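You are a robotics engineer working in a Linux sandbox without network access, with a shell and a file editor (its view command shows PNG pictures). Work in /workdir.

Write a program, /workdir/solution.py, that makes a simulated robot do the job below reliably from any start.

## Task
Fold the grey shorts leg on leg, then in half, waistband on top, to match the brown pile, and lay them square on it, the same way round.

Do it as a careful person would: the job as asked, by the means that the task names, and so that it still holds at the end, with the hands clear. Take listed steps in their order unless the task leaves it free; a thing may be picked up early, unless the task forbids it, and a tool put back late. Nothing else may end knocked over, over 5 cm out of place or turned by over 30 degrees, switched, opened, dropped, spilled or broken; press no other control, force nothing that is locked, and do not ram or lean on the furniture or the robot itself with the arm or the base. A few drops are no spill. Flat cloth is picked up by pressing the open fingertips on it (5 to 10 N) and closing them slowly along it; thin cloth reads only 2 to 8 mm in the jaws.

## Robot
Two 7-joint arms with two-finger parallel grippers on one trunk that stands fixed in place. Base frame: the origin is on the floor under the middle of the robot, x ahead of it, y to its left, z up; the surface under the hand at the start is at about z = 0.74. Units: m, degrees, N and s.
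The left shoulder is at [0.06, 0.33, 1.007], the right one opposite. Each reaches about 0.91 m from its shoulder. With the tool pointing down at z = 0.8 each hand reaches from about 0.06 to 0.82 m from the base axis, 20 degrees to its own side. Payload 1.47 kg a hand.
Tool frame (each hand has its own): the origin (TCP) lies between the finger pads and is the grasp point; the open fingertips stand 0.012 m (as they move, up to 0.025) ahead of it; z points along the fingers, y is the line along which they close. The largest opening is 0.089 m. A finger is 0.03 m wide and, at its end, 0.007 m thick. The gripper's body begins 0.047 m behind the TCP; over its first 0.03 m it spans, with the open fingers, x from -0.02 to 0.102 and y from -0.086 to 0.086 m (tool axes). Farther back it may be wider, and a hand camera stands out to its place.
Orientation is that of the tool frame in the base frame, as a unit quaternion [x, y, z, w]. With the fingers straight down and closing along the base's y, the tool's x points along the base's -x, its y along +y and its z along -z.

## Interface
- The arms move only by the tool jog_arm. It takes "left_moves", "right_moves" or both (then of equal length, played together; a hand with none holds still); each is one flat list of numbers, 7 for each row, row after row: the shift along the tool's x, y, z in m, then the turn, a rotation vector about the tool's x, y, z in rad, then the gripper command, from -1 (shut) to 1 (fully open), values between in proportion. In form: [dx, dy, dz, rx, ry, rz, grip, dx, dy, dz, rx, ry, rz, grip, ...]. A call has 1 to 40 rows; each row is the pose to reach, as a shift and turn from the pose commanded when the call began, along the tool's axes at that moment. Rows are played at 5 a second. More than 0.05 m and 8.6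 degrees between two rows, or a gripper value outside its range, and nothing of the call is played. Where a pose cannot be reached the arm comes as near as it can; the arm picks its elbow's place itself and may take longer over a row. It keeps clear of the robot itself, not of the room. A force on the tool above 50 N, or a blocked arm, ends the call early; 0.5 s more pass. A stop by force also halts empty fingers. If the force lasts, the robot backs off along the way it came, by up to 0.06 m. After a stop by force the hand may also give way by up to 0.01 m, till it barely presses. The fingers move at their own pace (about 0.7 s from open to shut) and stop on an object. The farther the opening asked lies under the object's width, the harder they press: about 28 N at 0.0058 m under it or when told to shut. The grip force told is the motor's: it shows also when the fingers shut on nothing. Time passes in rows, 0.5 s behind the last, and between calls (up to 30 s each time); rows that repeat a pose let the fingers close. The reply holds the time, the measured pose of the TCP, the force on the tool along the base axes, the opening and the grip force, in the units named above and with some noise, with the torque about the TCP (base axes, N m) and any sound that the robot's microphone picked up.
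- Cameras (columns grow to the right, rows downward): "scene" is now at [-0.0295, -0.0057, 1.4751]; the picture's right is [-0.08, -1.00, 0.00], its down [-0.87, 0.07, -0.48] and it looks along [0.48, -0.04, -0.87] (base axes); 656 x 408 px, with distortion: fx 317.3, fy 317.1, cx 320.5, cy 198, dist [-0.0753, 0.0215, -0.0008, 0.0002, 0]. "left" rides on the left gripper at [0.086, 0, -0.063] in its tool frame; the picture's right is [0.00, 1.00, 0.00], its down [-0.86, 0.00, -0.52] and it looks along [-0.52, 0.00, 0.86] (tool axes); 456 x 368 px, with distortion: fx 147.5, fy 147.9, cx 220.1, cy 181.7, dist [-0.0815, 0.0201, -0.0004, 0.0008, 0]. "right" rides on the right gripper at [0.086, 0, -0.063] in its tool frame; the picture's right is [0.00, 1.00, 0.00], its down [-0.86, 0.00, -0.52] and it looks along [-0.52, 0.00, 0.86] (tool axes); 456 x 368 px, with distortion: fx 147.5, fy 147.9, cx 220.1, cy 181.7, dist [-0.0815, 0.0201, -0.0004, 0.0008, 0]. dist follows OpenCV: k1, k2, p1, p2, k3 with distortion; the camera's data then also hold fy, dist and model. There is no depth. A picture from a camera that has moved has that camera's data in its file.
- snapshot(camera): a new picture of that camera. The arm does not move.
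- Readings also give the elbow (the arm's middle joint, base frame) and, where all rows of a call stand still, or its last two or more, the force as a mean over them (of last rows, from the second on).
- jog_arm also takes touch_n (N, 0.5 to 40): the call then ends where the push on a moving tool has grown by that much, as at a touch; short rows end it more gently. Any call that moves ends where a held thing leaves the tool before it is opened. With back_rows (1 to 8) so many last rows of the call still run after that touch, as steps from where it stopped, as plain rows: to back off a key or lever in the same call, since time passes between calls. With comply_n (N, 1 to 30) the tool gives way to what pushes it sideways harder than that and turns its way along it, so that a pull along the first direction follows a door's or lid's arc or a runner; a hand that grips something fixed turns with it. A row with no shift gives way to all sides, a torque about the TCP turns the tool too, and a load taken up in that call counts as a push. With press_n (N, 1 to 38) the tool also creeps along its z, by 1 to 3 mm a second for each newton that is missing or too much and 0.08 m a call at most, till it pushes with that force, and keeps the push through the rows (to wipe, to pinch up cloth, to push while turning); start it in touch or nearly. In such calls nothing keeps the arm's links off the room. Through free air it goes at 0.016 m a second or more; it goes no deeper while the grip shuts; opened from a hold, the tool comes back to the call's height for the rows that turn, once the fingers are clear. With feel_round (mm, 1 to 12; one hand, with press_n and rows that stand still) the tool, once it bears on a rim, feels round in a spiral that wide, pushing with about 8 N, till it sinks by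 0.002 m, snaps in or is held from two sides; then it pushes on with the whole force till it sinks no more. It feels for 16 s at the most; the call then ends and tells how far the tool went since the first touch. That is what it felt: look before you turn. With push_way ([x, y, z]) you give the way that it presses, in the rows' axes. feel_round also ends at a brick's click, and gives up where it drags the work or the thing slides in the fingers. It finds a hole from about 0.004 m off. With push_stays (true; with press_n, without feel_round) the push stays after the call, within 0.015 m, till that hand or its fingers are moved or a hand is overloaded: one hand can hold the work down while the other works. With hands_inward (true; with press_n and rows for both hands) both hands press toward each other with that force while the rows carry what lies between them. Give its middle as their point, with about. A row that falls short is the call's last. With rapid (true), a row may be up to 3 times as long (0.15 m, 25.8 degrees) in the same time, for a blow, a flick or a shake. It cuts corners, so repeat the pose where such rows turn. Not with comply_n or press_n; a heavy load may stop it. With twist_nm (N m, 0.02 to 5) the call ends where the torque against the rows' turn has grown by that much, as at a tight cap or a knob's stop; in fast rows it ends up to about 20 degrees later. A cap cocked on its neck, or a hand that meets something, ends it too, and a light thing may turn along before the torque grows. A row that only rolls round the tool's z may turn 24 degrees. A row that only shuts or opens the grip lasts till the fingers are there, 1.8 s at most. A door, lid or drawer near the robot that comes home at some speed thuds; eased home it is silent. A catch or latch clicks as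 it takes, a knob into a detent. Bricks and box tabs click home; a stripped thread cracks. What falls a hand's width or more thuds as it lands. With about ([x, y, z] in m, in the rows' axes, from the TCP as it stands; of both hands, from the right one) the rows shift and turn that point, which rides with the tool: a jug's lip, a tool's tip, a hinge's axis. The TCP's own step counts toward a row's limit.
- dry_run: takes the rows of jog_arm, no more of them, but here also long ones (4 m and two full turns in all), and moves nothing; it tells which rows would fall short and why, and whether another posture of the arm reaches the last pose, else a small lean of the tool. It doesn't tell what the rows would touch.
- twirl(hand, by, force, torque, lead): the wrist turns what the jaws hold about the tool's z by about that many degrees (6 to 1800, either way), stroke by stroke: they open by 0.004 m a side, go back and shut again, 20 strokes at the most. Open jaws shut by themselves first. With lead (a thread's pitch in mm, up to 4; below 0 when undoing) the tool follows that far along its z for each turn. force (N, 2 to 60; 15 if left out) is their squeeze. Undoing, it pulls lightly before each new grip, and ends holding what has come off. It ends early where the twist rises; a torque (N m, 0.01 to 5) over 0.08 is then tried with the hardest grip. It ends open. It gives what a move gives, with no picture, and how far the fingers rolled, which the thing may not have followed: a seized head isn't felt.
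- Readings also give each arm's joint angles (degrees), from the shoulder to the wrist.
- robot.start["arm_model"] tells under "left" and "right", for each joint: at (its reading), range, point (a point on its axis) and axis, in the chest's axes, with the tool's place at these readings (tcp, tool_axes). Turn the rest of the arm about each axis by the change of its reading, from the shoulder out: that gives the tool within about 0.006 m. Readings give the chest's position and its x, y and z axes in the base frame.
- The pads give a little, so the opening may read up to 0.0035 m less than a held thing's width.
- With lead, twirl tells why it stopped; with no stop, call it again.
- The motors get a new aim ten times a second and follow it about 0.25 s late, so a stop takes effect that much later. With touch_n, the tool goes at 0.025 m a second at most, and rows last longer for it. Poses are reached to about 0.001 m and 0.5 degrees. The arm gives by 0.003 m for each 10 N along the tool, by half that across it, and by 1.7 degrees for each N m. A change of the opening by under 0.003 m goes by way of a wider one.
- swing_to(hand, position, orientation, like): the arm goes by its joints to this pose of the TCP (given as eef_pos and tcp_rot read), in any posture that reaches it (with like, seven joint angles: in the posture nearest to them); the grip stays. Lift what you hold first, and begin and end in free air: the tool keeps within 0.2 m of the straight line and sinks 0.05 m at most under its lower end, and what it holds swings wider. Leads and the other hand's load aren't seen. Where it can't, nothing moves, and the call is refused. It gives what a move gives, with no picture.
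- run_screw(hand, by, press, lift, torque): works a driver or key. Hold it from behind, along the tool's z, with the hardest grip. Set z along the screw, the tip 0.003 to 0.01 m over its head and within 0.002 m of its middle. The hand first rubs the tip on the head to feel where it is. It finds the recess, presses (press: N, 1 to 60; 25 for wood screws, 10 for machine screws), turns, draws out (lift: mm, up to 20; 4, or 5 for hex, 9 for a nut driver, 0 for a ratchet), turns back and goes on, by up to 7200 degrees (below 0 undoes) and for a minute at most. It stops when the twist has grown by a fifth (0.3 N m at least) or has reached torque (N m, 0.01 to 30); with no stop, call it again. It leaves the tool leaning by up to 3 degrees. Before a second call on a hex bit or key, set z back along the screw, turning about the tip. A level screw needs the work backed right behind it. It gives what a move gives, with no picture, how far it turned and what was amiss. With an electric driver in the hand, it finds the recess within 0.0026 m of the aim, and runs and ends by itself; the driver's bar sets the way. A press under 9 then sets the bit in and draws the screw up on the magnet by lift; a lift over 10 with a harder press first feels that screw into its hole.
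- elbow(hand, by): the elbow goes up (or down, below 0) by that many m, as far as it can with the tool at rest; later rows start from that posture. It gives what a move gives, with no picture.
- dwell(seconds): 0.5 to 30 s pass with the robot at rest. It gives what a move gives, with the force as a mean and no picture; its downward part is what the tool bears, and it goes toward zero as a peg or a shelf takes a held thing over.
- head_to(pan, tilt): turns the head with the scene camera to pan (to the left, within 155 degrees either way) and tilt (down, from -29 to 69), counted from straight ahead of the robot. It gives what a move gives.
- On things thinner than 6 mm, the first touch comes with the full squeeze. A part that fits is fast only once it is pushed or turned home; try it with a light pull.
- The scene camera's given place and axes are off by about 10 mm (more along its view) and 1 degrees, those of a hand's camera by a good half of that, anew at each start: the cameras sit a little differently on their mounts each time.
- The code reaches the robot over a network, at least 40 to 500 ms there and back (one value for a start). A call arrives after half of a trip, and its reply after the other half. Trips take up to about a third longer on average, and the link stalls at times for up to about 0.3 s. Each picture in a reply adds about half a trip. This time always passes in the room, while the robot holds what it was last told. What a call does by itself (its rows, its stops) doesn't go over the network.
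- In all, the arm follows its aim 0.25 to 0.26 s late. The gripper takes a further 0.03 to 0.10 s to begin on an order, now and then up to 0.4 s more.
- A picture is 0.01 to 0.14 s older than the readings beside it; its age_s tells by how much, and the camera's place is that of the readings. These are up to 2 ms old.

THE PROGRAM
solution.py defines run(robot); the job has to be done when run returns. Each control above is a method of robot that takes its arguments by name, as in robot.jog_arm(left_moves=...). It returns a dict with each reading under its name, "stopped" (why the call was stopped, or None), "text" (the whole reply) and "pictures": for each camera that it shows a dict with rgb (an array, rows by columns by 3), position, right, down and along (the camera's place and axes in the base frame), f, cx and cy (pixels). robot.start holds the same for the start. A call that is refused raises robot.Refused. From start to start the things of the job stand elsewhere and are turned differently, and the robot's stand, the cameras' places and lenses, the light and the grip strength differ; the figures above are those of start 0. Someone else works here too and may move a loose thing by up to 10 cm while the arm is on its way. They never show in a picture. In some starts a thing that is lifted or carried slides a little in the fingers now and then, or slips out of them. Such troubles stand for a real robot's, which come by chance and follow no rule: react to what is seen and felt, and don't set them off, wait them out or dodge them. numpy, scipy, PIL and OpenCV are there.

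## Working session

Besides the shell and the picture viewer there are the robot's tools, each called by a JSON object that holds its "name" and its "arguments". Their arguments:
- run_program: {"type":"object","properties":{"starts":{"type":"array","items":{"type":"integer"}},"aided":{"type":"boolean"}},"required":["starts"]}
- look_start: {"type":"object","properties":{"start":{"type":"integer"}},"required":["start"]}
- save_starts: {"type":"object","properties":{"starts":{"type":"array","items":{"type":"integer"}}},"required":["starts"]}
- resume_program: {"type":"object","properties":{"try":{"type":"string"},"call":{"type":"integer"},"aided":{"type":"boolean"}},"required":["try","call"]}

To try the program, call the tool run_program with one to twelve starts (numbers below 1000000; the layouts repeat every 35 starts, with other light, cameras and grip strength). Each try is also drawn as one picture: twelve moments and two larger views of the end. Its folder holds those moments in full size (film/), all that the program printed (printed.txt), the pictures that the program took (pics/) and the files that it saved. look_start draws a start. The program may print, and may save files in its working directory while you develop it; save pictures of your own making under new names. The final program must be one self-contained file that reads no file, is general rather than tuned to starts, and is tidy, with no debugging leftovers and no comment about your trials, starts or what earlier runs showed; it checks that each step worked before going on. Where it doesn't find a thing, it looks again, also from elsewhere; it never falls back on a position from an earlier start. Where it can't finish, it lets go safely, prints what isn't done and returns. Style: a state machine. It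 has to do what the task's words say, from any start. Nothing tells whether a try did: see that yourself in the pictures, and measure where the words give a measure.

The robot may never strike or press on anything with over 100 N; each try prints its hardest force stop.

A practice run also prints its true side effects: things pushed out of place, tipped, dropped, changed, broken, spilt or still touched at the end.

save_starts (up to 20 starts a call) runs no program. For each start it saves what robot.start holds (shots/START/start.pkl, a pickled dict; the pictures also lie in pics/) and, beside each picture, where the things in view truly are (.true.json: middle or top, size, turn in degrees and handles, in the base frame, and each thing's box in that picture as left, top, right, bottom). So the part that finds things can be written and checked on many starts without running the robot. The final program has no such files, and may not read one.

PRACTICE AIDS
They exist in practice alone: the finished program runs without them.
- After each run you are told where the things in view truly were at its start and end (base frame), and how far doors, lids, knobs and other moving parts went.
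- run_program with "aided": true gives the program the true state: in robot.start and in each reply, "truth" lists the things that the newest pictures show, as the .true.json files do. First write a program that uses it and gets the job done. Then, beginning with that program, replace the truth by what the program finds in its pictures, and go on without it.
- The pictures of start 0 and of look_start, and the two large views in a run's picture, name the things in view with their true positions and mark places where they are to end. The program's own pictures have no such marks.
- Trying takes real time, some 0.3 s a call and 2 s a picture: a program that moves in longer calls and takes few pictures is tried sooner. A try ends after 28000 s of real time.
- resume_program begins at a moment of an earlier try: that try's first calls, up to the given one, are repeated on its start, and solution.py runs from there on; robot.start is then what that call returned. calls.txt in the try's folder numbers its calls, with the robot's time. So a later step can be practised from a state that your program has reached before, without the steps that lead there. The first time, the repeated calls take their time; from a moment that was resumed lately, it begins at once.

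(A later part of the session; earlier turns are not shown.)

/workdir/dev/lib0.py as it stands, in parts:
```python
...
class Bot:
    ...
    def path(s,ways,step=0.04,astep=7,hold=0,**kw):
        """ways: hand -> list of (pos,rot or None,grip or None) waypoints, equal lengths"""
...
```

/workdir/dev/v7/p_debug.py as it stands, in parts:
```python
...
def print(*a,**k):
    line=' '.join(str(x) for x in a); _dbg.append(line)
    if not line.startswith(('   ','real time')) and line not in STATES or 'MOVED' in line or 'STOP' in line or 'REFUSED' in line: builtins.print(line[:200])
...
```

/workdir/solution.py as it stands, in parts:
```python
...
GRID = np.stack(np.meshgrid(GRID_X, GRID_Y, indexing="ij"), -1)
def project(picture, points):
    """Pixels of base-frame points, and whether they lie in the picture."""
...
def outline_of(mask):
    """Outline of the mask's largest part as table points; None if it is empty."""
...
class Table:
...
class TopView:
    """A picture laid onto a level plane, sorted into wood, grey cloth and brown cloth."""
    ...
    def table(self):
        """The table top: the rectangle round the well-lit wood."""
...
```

View /workdir/out/s.png

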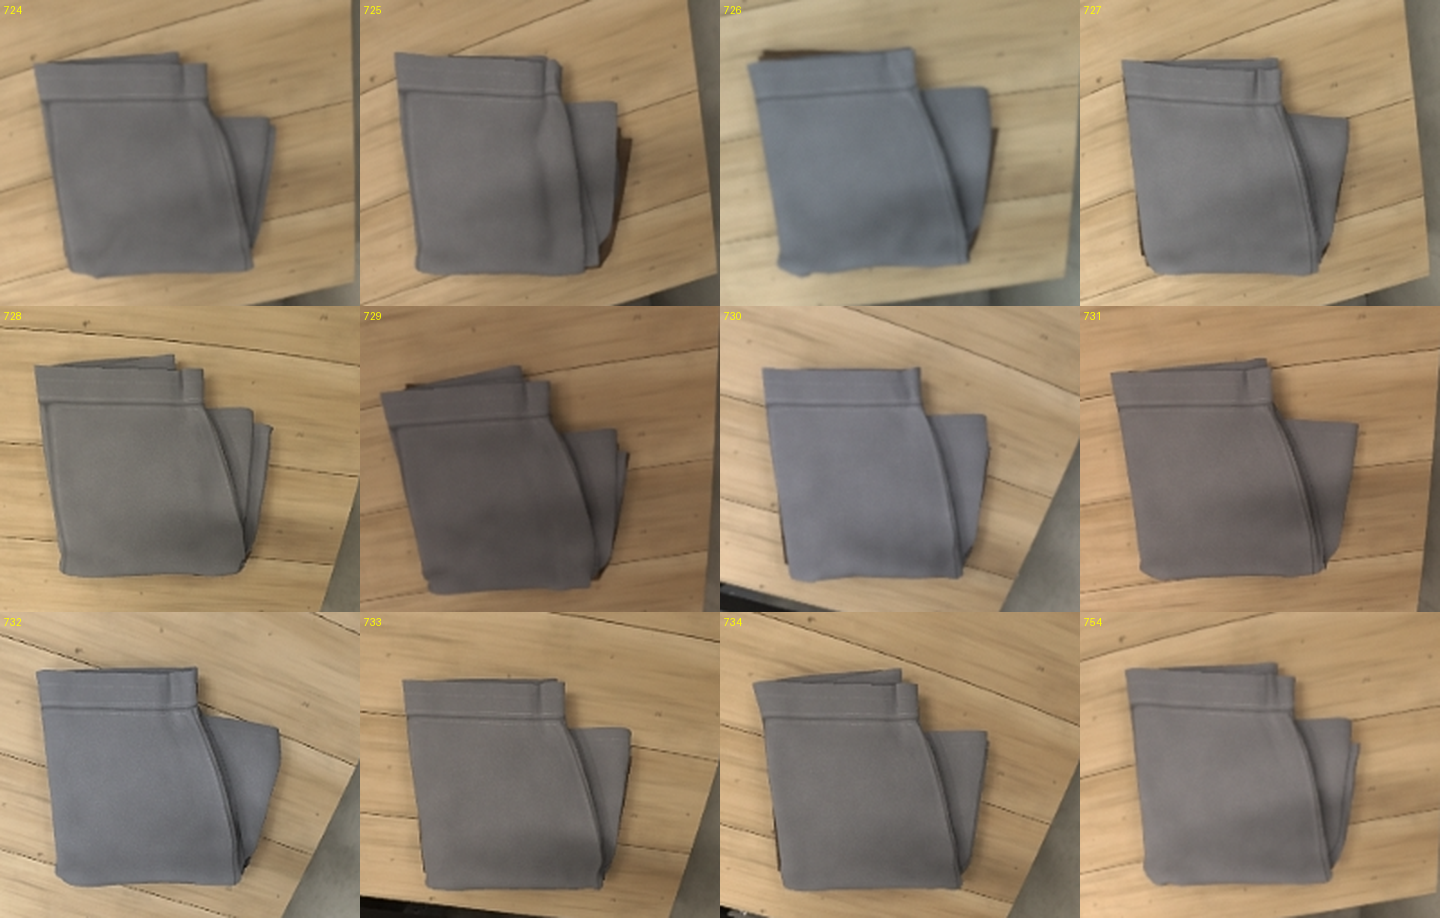

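```bash
cd /workdir; ls runs/041_start725/pics runs/041_start725/film; cat runs/041_start725/calls.txt | tr '\n' ';'; echo; python3 - <<'E'
from PIL import Image
import glob
r='/workdir/runs/041_start725'
sc=sorted(glob.glob(r+'/pics/*_scene.png')); rt=sorted(glob.glob(r+'/pics/*_right.png'))
print(sc,rt)
W=Image.new('RGB',(1500,1000))
ims=[Image.open(sc[-2]).convert('RGB').crop((240,90,560,303)).resize((750,500),Image.LANCZOS),
     Image.open(rt[-3]).convert('RGB').crop((90,20,360,200)).resize((750,500),Image.LANCZOS),
     Image.open(rt[-2]).convert('RGB').resize((620,500),Image.LANCZOS),
     Image.open(rt[-1]).convert('RGB').crop((90,20,360,200)).resize((750,500),Image.LANCZOS)]
for i,im in enumerate(ims): W.paste(im,(750*(i%2),500*(i//2)))
W.save('/workdir/out/t725.png')
E
```

```text
runs/041_start725/film:
00_0s.png
01_10s.png
02_22s.png
03_36s.png
04_56s.png
05_74s.png
06_95s.png
07_117s.png
08_127s.png
09_146s.png
10_168s.png
11_193s.png

runs/041_start725/pics:
000_left.json
000_left.png
000_right.json
000_right.png
000_scene.json
000_scene.png
005_scene.json
005_scene.png
006_left.json
006_left.png
007_right.json
007_right.png
008_scene.json
008_scene.png
010_scene.json
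010_scene.png
015_right.json
015_right.png
029_left.json
029_left.png
073_scene.json
073_scene.png
075_scene.json
075_scene.png
078_right.json
078_right.png
085_right.json
085_right.png
090_scene.json
090_scene.png
099_right.json
099_right.png
109_right.json
109_right.png
1 4.1 s swing_to;2 8.0 s swing_to;3 9.1 s head_to;4 9.2 s snapshot;5 9.4 s snapshot;6 9.6 s snapshot;7 10.1 s snapshot;8 11.3 s head_to;9 11.3 s snapshot;10 14.4 s jog_arm;11 17.2 s jog_arm;12 18.6 s jog_arm;13 18.6 s snapshot;14 22.3 s jog_arm;15 24.9 s jog_arm;16 30.4 s jog_arm;17 33.0 s jog_arm;18 34.0 s jog_arm;19 36.1 s jog_arm;20 38.6 s jog_arm;21 41.0 s jog_arm;22 42.4 s jog_arm;23 42.4 s snapshot;24 46.3 s jog_arm;25 48.9 s jog_arm;26 50.1 s jog_arm;27 56.0 s jog_arm;28 57.2 s jog_arm;29 59.0 s jog_arm;30 62.4 s jog_arm;31 65.5 s jog_arm;32 68.7 s jog_arm;33 72.3 s jog_arm;34 74.1 s jog_arm;35 75.8 s jog_arm;36 79.0 s jog_arm;37 82.6 s jog_arm;38 84.3 s jog_arm;39 86.7 s jog_arm;40 90.1 s jog_arm;41 93.7 s jog_arm;42 95.4 s jog_arm;43 98.2 s jog_arm;44 101.3 s jog_arm;45 104.9 s jog_arm;46 106.7 s jog_arm;47 110.1 s jog_arm;48 113.3 s jog_arm;49 116.6 s jog_arm;50 118.4 s jog_arm;51 119.7 s jog_arm;52 122.2 s swing_to;53 124.3 s swing_to;54 125.4 s head_to;55 125.4 s snapshot;56 126.6 s head_to;57 126.7 s snapshot;58 129.0 s swing_to;59 130.9 s jog_arm;60 131.0 s snapshot;61 133.2 s jog_arm;62 137.6 s jog_arm;63 138.9 s jog_arm;64 141.0 s swing_to;65 142.9 s jog_arm;66 143.0 s snapshot;67 146.3 s swing_to;68 149.7 s swing_to;69 151.3 s jog_arm;70 151.3 s snapshot;71 155.2 s jog_arm;72 159.6 s jog_arm;73 163.6 s jog_arm;74 164.6 s jog_arm;75 168.2 s jog_arm;76 173.8 s jog_arm;77 173.8 s snapshot;78 180.5 s jog_arm;79 181.6 s jog_arm;80 183.6 s jog_arm;81 185.3 s jog_arm;82 187.4 s swing_to;83 189.5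 s swing_to;84 191.0 s jog_arm;85 191.1 s snapshot;86 192.8 s swing_to;
['/workdir/runs/041_start725/pics/000_scene.png', '/workdir/runs/041_start725/pics/005_scene.png', '/workdir/runs/041_start725/pics/008_scene.png', '/workdir/runs/041_start725/pics/010_scene.png', '/workdir/runs/041_start725/pics/073_scene.png', '/workdir/runs/041_start725/pics/075_scene.png', '/workdir/runs/041_start725/pics/090_scene.png'] ['/workdir/runs/041_start725/pics/000_right.png', '/workdir/runs/041_start725/pics/007_right.png', '/workdir/runs/041_start725/pics/015_right.png', '/workdir/runs/041_start725/pics/078_right.png', '/workdir/runs/041_start725/pics/085_right.png', '/workdir/runs/041_start725/pics/099_right.png', '/workdir/runs/041_start725/pics/109_right.png']
```

View /workdir/runs/041_start725/film.png

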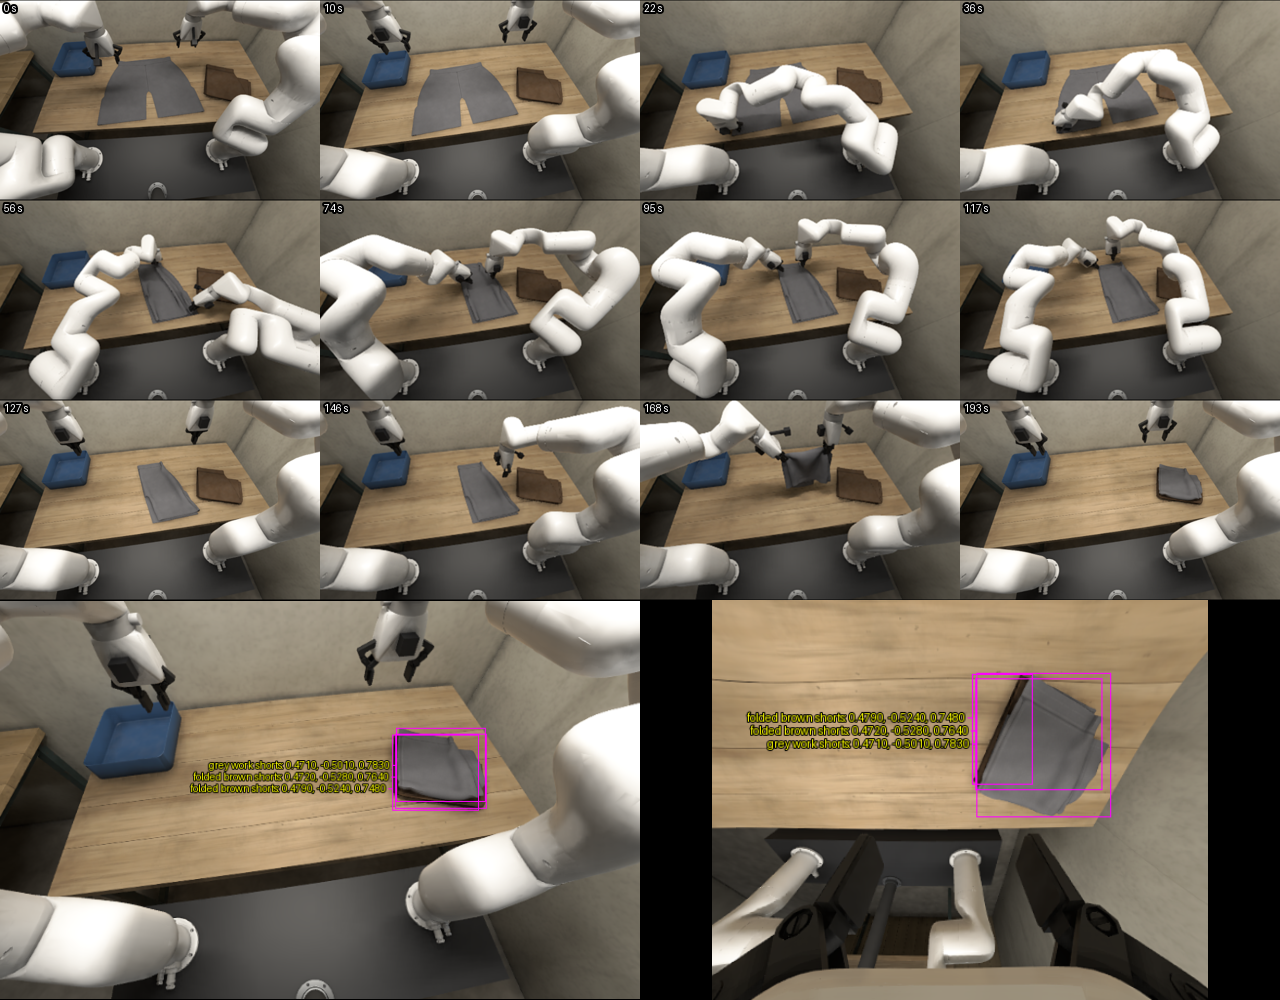

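View /workdir/out/t725.png

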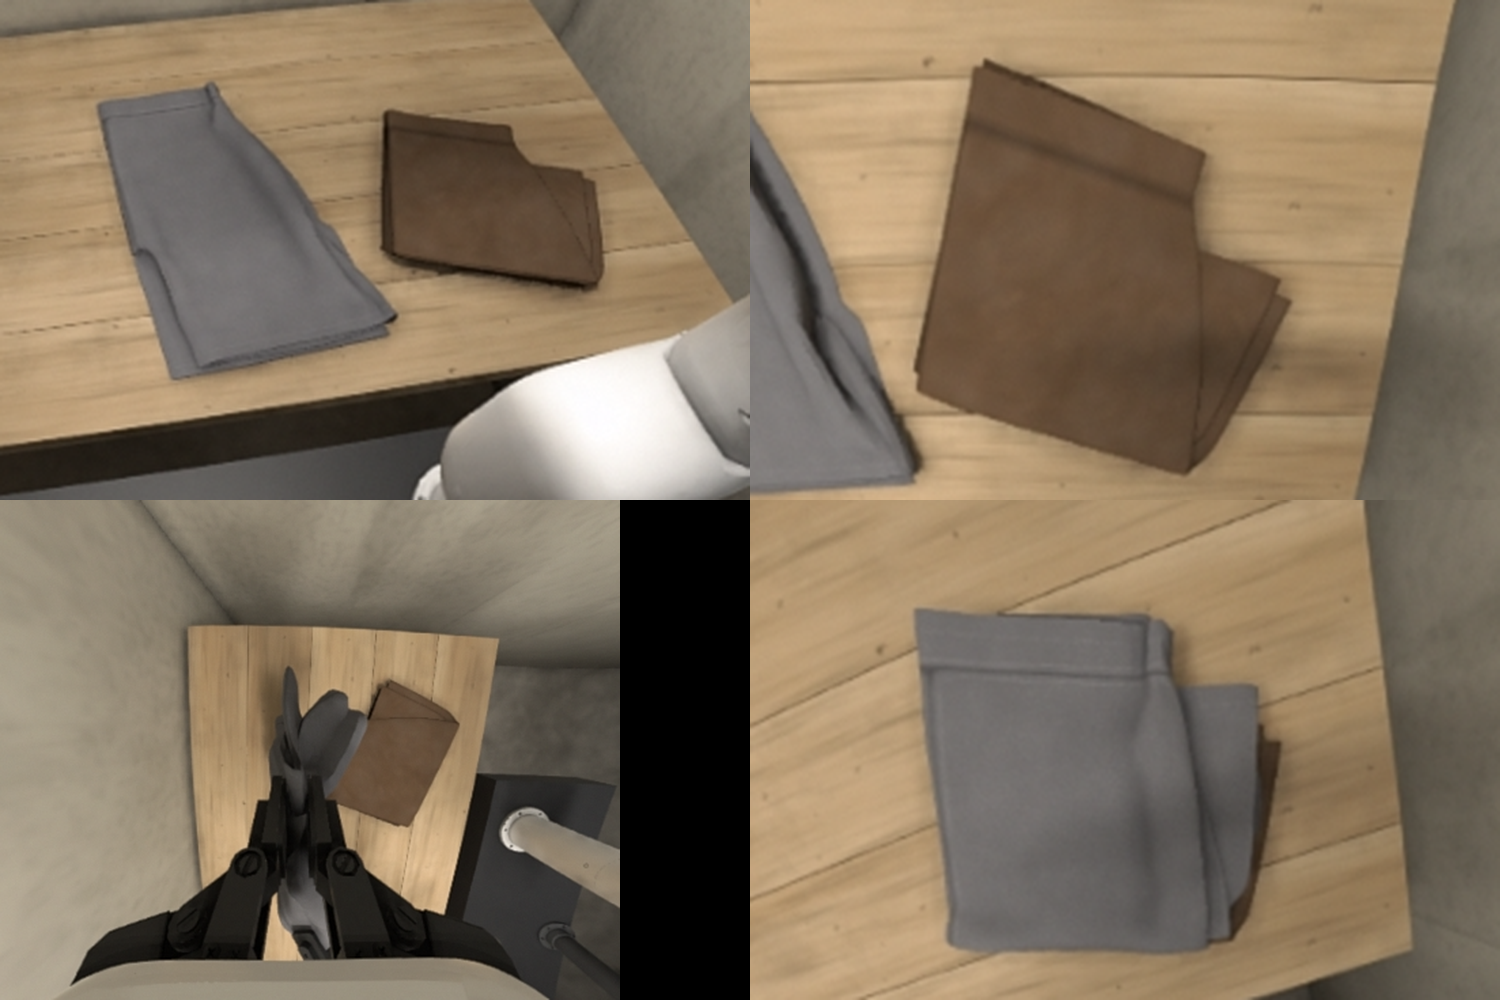

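```bash
cd /workdir; ls dev; cat dev/hem2.py | head -60; cat dev/p_debug.py | head -120; cat dev/build.sh
```

```text
_extra.py
build.sh
clean.py
col.py
e1.py
e2.py
e3.py
e4.py
e5.py
endm.py
ev.py
ev1.py
faults.py
fin.py
geo.py
half.py
hem.py
hem2.py
kin.py
ksim.py
lay.py
lib0.py
mont.py
ov.py
p_debug.py
p_head.py
p_job.py
p_motion.py
p_vision.py
piles.py
pr.sh
res.py
sheet.py
t378.py
t_ch.py
t_half.py
t_k2.py
t_kin.py
t_lead.py
t_rel.py
t_sur.py
t_vis.py
t_x.py
tri.py
v2
v5
v6
v7
var.py
x1.py
x2.py
x3.py
x_sm.py
"""hem2.py PREFIX: true corners after every call of the second fold (mm), in the half's, the ridge's or the pile's frame."""
from t_ch import *
def g(t):
    if not t: return None
    for x in (t['things'] if isinstance(t,dict) else t):
        if 'grey' in x['name']: return x
for r in sorted(glob.glob(f'/workdir/runs/{sys.argv[1]}*'),key=lambda r:int(r.split('start')[-1])):
    d=pickle.load(open(r+'/log.pkl','rb')); S=d['states']; names=[n for n,_ in S]
    if 'lay' not in names: continue
    J=un(S[-1][1]['job']); print(r.split('/')[-1],'pile',np.round(J['pile'].frame.origin,3),round(J['pile'].frame.yaw),'span',round(J['span'],3))
    marks=[('take_middle',0,'half'),('lift',0,'half'),('carry',0,'half'),('lay',0,'pile'),('lay',1,'pile'),('inspect',0,'pile')]
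    for name,k,fr in marks:
        n0=S[names.index(name)][1]['n']+k
        x=[x for n,kk,x in d['log'] if n<=n0 and g(x.get('truth'))][-1]; t=g(x['truth'])
        c=np.array(t['own_corners']+[t['neck']]); L=np.c_[J[fr].frame.local(c),c[:,2]-0.74]*1000
        print('  ',f'{name}+{k}'.ljust(14),' '.join('(%4d %4d %3d)'%tuple(p) for p in L),' gaps %3d %3d'%(np.linalg.norm(L[0,:2]-L[1,:2]),np.linalg.norm(L[2,:2]-L[3,:2])))

# ======== development wrapper ========
import pickle, time, traceback
np.set_printoptions(precision=3,suppress=True,linewidth=200)
RESUME=None; exp=None
import builtins
_dbg=[]
def print(*a,**k):
    line=' '.join(str(x) for x in a); _dbg.append(line)
    if not line.startswith(('   ','real time')) and line not in STATES or 'MOVED' in line or 'STOP' in line or 'REFUSED' in line: builtins.print(line[:200])
def grey_truth(t):
    if not t: return None
    for x in (t['things'] if isinstance(t,dict) else t):
        if 'grey' in x['name']: return x
class Spy:
    def __init__(s,r): s._r=r; s.start=r.start; s.Refused=r.Refused; s.n=0; s.log=[]; s.seen={}; s.t0=time.time()
    def __getattr__(s,k):
        f=getattr(s._r,k)
        def g(**a):
            try: o=f(**a)
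            except s.Refused as e:
                s.n+=1; print(f"   [{s.n}] {k} REFUSED {e}"); raise
            s.n+=1
            t=o.get('truth'); t=(t['things'] if isinstance(t,dict) else t) or []
            for x in t:
                if 'grey' not in x['name']:
                    key=(x['name'],round(x['centre'][2],2)); old=s.seen.get(key)
                    if old is None or np.linalg.norm(np.subtract(old,x['centre']))>0.003:
                        print('       THING' if old is None else '       MOVED',x['name'],x['centre'],x.get('yaw')); s.seen[key]=x['centre']
            if 'left_eef_pos' in o:
                s.log.append((s.n,k,{x:y for x,y in o.items() if x not in('pictures','text')}))
                st=o['stopped']; st='' if not st else ('touch' if 'as much as was asked' in st else 'STOP '+st)
                extra=[l for l in o['text'].split('\n') if not l.startswith(('t:','left_','right_','chest','head','left joints','right joints')) and 'as much as was asked' not in l and l.strip()]
                print(f"   [{s.n}] {k} t={o['t']} "+' | '.join(f"{h[0].upper()} {np.array(o[h+'_eef_pos'])} o={o[h+'_opening']*1000:.1f}/{o[h+'_finger_force']:.0f} F={np.round(o[h+'_contact_force'],0)}" for h in HANDS if h+'_moves' in a or k!='jog_arm'),st,*extra)
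            else:
                s.log.append((s.n,k,{**{x:y for x,y in a.items() if 'moves' not in x},'truth':o.get('truth')}))
                print(f"   [{s.n}] {k} {a if k!='dry_run' else o['text']}")
                x=grey_truth(o.get('truth'))
                if x and a.get('camera')=='scene': print('       truth',x['centre'],'own',x['own_corners'],'neck',x['neck'],'top',x['top_z'],'open',x['lies_open'])
            return o
        return g
def plain(v):
    if isinstance(v,Rot): return ('Rot',v.as_quat())
    if hasattr(v,'__dataclass_fields__'): return ('DC',type(v).__name__,{k:plain(x) for k,x in v.__dict__.items()})
    if isinstance(v,dict): return {k:plain(x) for k,x in v.items()}
    if isinstance(v,TopView) or callable(v): return None
    return v
def unplain(v):
    if isinstance(v,tuple) and len(v) and isinstance(v[0],str):
        if v[0]=='Rot': return Rot.from_quat(v[1])
        if v[0]=='DC':
            o=object.__new__(globals()[v[1]]); o.__dict__.update({k:unplain(x) for k,x in v[2].items()}); return o
    if isinstance(v,dict): return {k:unplain(x) for k,x in v.items()}
    return v
def dump(job,spy):
    return {'job':plain({k:v for k,v in job.__dict__.items() if k not in('robot','arms') and not callable(v)}),'holding':set(job.arms.holding),'opening':dict(job.arms.opening),'n':spy.n}
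def run(robot):
    spy=Spy(robot)
    if RESUME:
        st,last,model=RESUME[1]; spy.start={**last,'arm_model':model}; spy.n=st['n']; spy.log.append((spy.n,'resume',last))
    job=Job(spy); states=[]
    for name in [n for n in dir(Job) if n in STATES]:
        def wrapf(f,name=name):
            def g():
                states.append((name,dump(job,spy))); r=f()
                if name=='survey':
                    if job.open: print('    open',job.open.frame,job.open.hem,job.open.waist,job.table.z)
                    if job.half: print('    half',job.half.frame)
                if name=='measure_pile' and job.pile: print('    pile',job.pile.frame,job.pile.length,job.pile.width,job.pile_z)
                return r
            g.__name__=name; return g
        setattr(job,name,wrapf(getattr(job,name)))
    if RESUME:
        job.__dict__.update({k:v for k,v in unplain(st['job']).items() if k not in STATES}); job.arms.holding=st['holding']; job.arms.opening=st['opening']
        job.prepare=getattr(job,RESUME[0])
    try:
        if exp: exp(job)
        else: job.run()
    finally:
        pickle.dump({'log':spy.log,'states':states,'model':spy.start['arm_model'],'start':{k:v for k,v in spy.start.items() if k!='pictures'}},open('log.pkl','wb'))
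        print('real time',time.time()-spy.t0); open('debug.txt','w').write('\n'.join(_dbg)+'\n')
STATES='prepare survey take_hem take_waist fold_legs smooth measure_pile take_middle lift carry lay inspect'.split()
#!/bin/bash
cd /workdir; cat dev/p_head.py dev/p_vision.py dev/p_motion.py dev/p_job.py > dev/clean.py
if [ "$1" == clean ]; then cp dev/clean.py solution.py; else cat dev/clean.py dev/p_debug.py $1 > solution.py; fi
python3 -c "import runpy; runpy.run_path('solution.py')" && echo built; date
```

```bash
cd /workdir/dev; cat t_ch.py | head -50; cat half.py | head -40; sed -n 1,200p ../runs/041_start725/pics/073_scene.json | head -40
```

```text
"""t_ch.py PREFIX.. : the moved-checks, offline"""
import sys,glob,json,pickle
exec(''.join(open(f'/workdir/dev/p_{n}.py').read() for n in('head','vision')))
from ev import load
class Ridge: pass
def un(v):
    if isinstance(v,tuple) and v and v[0]=='DC':
        o=object.__new__(globals()[v[1]]); o.__dict__.update({k:un(x) for k,x in v[2].items()}); return o
    return {k:un(x) for k,x in v.items()} if isinstance(v,dict) else v
def views(r,state,cam):
    d=pickle.load(open(r+'/log.pkl','rb')); S=d['states']
    snaps=[n for n,k,x in d['log'] if k=='snapshot' and x['camera']==cam]; pics=sorted(glob.glob(r+f'/pics/*_{cam}.png'))[1:]
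    for i,(name,st) in enumerate(S):
        if name==state:
            J=un(st['job']); end=S[i+1][1]['n'] if i+1<len(S) else 1e9
            for n,p in zip(snaps,pics):
                if st['n']<n<=end:
                    rd=[x for m,k,x in d['log'] if m<n and 'left_eef_pos' in x][-1]
                    yield J,remounted(load(p),J['mounts'][cam]),robot_spheres(rd,d['model']),rd
def rect(pic,z):
    c,w,_=project(pic,np.dstack([GRID,np.full(GRID.shape[:2],z)]))
    return cv2.remap(pic['rgb'],c.astype(np.float32),w.astype(np.float32),cv2.INTER_LINEAR)[:,:,::-1].copy()
def show(v,outline,c,half):
    im=rect(v.picture,v.z); raw=im.copy(); im[v.grey]=im[v.grey]//2+np.array([120,0,0],np.uint8); im[v.wood]=im[v.wood]//2+np.array([0,100,0],np.uint8); im[~v.seen]//=3; im[cells(outline)]=(0,255,255)
    i,j=cells(c); h=int(half/CELL); crop=lambda a:cv2.resize(np.pad(a,((h,h),(h,h),(0,0)))[i:i+2*h,j:j+2*h][::-1,::-1],(330,330))
    return np.vstack([crop(raw),crop(im)])
if __name__=='__main__':
    ims=[]
    for J,pic,sp,rd in views('/workdir/runs/015_start95','take_waist','left'):
        v=TopView(pic,sp,0.745,J['table']); ims.append(show(v,J['open'].outline,J['open'].waist['left'],0.16))
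    for r in('124','229'):
        J,pic,sp,rd=next(views('/workdir/runs/015_start'+r,'take_middle','scene'))
        v=TopView(pic,sp,0.745,J['table']); ims.append(show(v,J['half'].outline,J['half'].outline.mean(0),0.33))
    cv2.imwrite('/workdir/out/s.png',np.hstack(ims))
"""half.py PREFIX: the shorts after the first fold (rectified scene view) and the true corner gaps."""
from t_ch import *
ims=[]
for r in sorted(glob.glob(f'/workdir/runs/{sys.argv[1]}*'),key=lambda r:int(r.split('start')[-1])):
    d=pickle.load(open(r+'/log.pkl','rb')); S=d['states']; names=[n for n,_ in S]
    k=[i for i,n in enumerate(names) if n=='survey']; k=[i for i in k if i and names[i-1]=='smooth'] or k[-1:]
    n0=S[k[0]][1]['n']; J=un(S[k[0]][1]['job'])
    snaps=[(n,x) for n,kk,x in d['log'] if kk=='snapshot' and x['camera']=='scene']; pics=sorted(glob.glob(r+'/pics/*_scene.png'))[1:]
    (n,x),p=[(s,p) for s,p in zip(snaps,pics) if s[0]>n0][0]
    pic=remounted(load(p),J['mounts']['scene']); F=J['open'].frame
    U,V=np.meshgrid(np.linspace(0.53,-0.04,380),np.linspace(0.05,-0.37,280) if names[k[0]-1]=='smooth' else np.linspace(0.37,-0.37,280),indexing='ij')
    c,w,_=project(pic,np.dstack([F.world(np.dstack([U,V])),np.full(U.shape,0.746)]))
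    im=cv2.remap(pic['rgb'],c.astype(np.float32),w.astype(np.float32),cv2.INTER_CUBIC)[:,:,::-1]; im=np.clip(im*(125/np.median(im[150:250,90:150])),0,255).astype(np.uint8)
    cv2.putText(im,r.split('start')[-1],(4,14),0,0.5,(0,0,255),1); ims.append(im)
    t=x.get('truth')
    if t:
        g=[y for y in (t['things'] if isinstance(t,dict) else t) if 'grey' in y['name']][0]; c=np.array(g['own_corners'])
        print(r.split('start')[-1],'hem',np.round((F.local(c[0])-F.local(c[1]))*1000),c[0,2],'waist',np.round((F.local(c[3])-F.local(c[2]))*1000),'neck v',round(F.local(g['neck'])[1]*1000))
ims+=[ims[0]*0]*(-len(ims)%4)
cv2.imwrite('/workdir/out/h.png',np.vstack([np.hstack(ims[i:i+4]) for i in range(0,len(ims),4)]))
{"position": [-0.0259, -0.0106, 1.4791], "right": [-0.1381, -0.9904, 0.0], "down": [-0.84, 0.1171, -0.5298], "along": [0.5247, -0.0732, -0.8481], "f": 274.9, "cx": 320.5, "cy": 198.0, "fy": 274.7, "dist": [-0.0753, 0.0215, -0.0008, 0.0002, 0], "model": "radial", "age_s": 0.095}
```

```bash
cd /workdir; cat > dev/hm.py <<'E'
"""hm.py PREFIX... : scene view of the shorts after brushing, laid on the table plane"""
import sys,glob,json,re
import numpy as np,cv2
from PIL import Image,ImageDraw
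sys.path.insert(0,'/workdir/dev/v7')
import solution as S
def load(p):
    j=json.load(open(p[:-4]+'.json')); d={k:(np.array(v) if isinstance(v,list) else v) for k,v in j.items()}
    d['rgb']=np.array(Image.open(p).convert('RGB')); d.setdefault('fy',d['f']); return d
runs=sorted(sum([glob.glob(f'/workdir/runs/{p}*') for p in sys.argv[1:]],[]),key=lambda r:int(r.split('start')[-1]))
tiles=[]
for r in runs:
    sc=sorted(glob.glob(r+'/pics/*_scene.png')); p=[s for s in sc if int(s.split('/')[-1][:3])>45][0]
    pic=load(p); v=S.TopView(pic,np.zeros((0,4)),0.745,S.Table(np.ones(S.GRID.shape[:2],bool),0.74))
    t=v.table(); o=S.outline_of(v.grey&t); c=o.mean(0)
    xs=c[0]+0.29-np.arange(0,0.58,0.0016); ys=c[1]+0.16-np.arange(0,0.37,0.0016)
    P=np.dstack([*np.meshgrid(xs,ys,indexing='ij'),np.full((len(xs),len(ys)),0.745)])
    col,row,_=S.project(pic,P); im=cv2.remap(pic['rgb'],col.astype(np.float32),row.astype(np.float32),cv2.INTER_CUBIC)
    g=np.median(im[150:220,80:130]); im=np.clip(im*(140/g),0,255).astype(np.uint8)
    im=Image.fromarray(im); ImageDraw.Draw(im).text((4,4),r.split('start')[-1],fill=(255,0,0)); tiles.append(im)
w,h=tiles[0].size; cols=6 if len(tiles)<=18 else 9
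W=Image.new('RGB',(w*cols,h*((len(tiles)+cols-1)//cols)))
for i,t in enumerate(tiles): W.paste(t,(w*(i%cols),h*(i//cols)))
W.save('/workdir/out/s.png'); print(W.size)
E
python3 dev/hm.py 039 040 041
```

```text
(2088, 1452)
```

View /workdir/out/s.png

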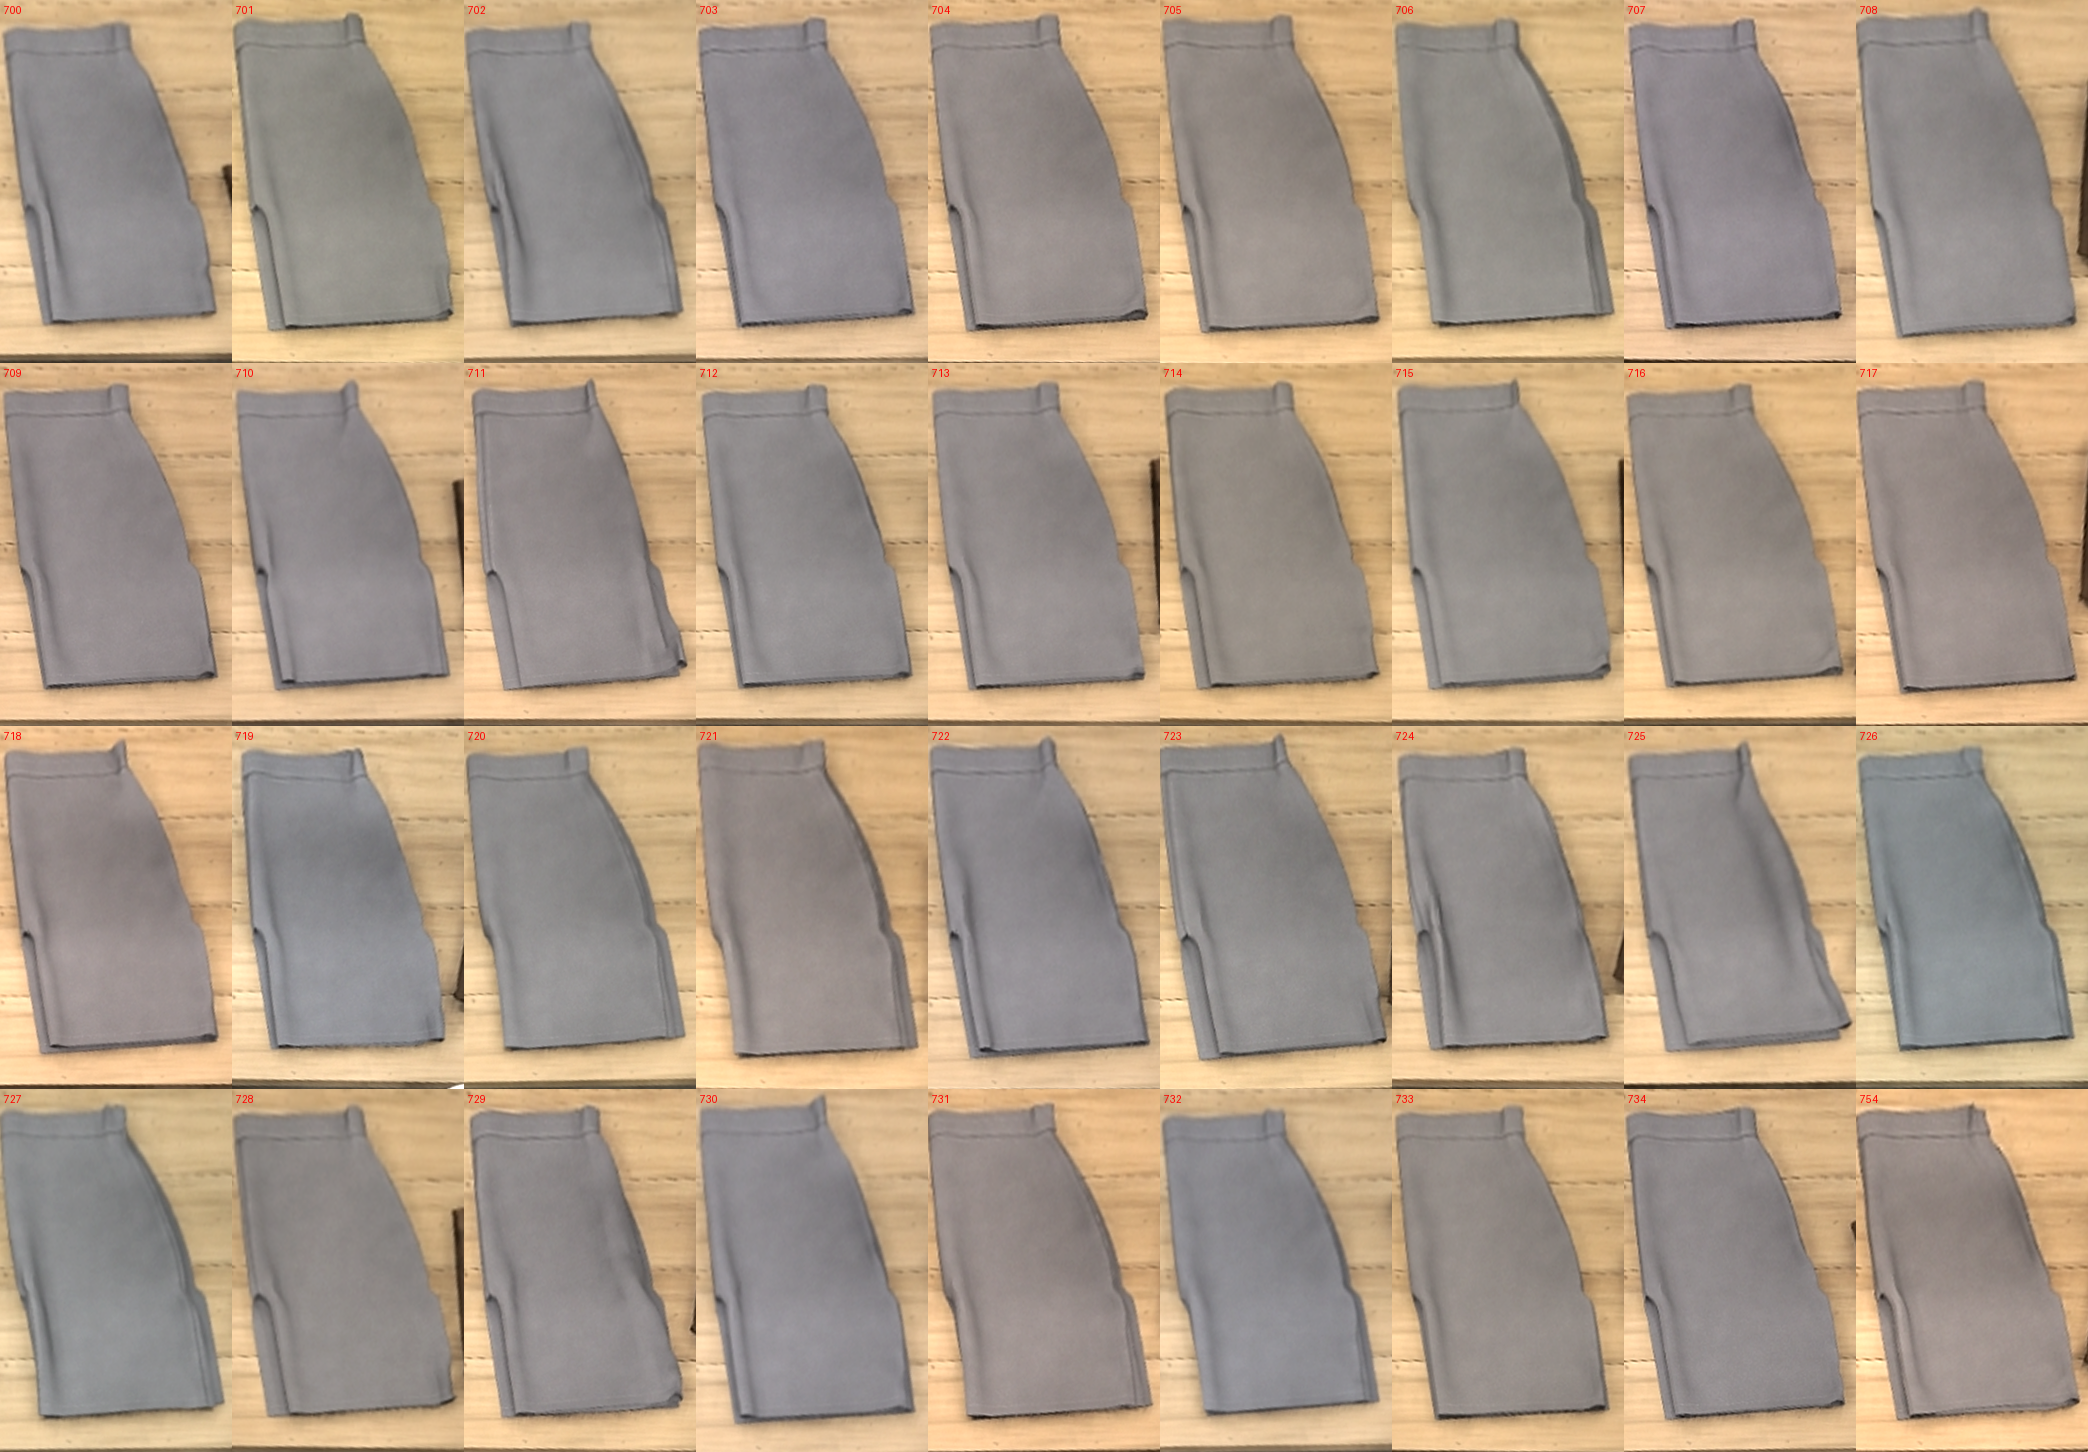

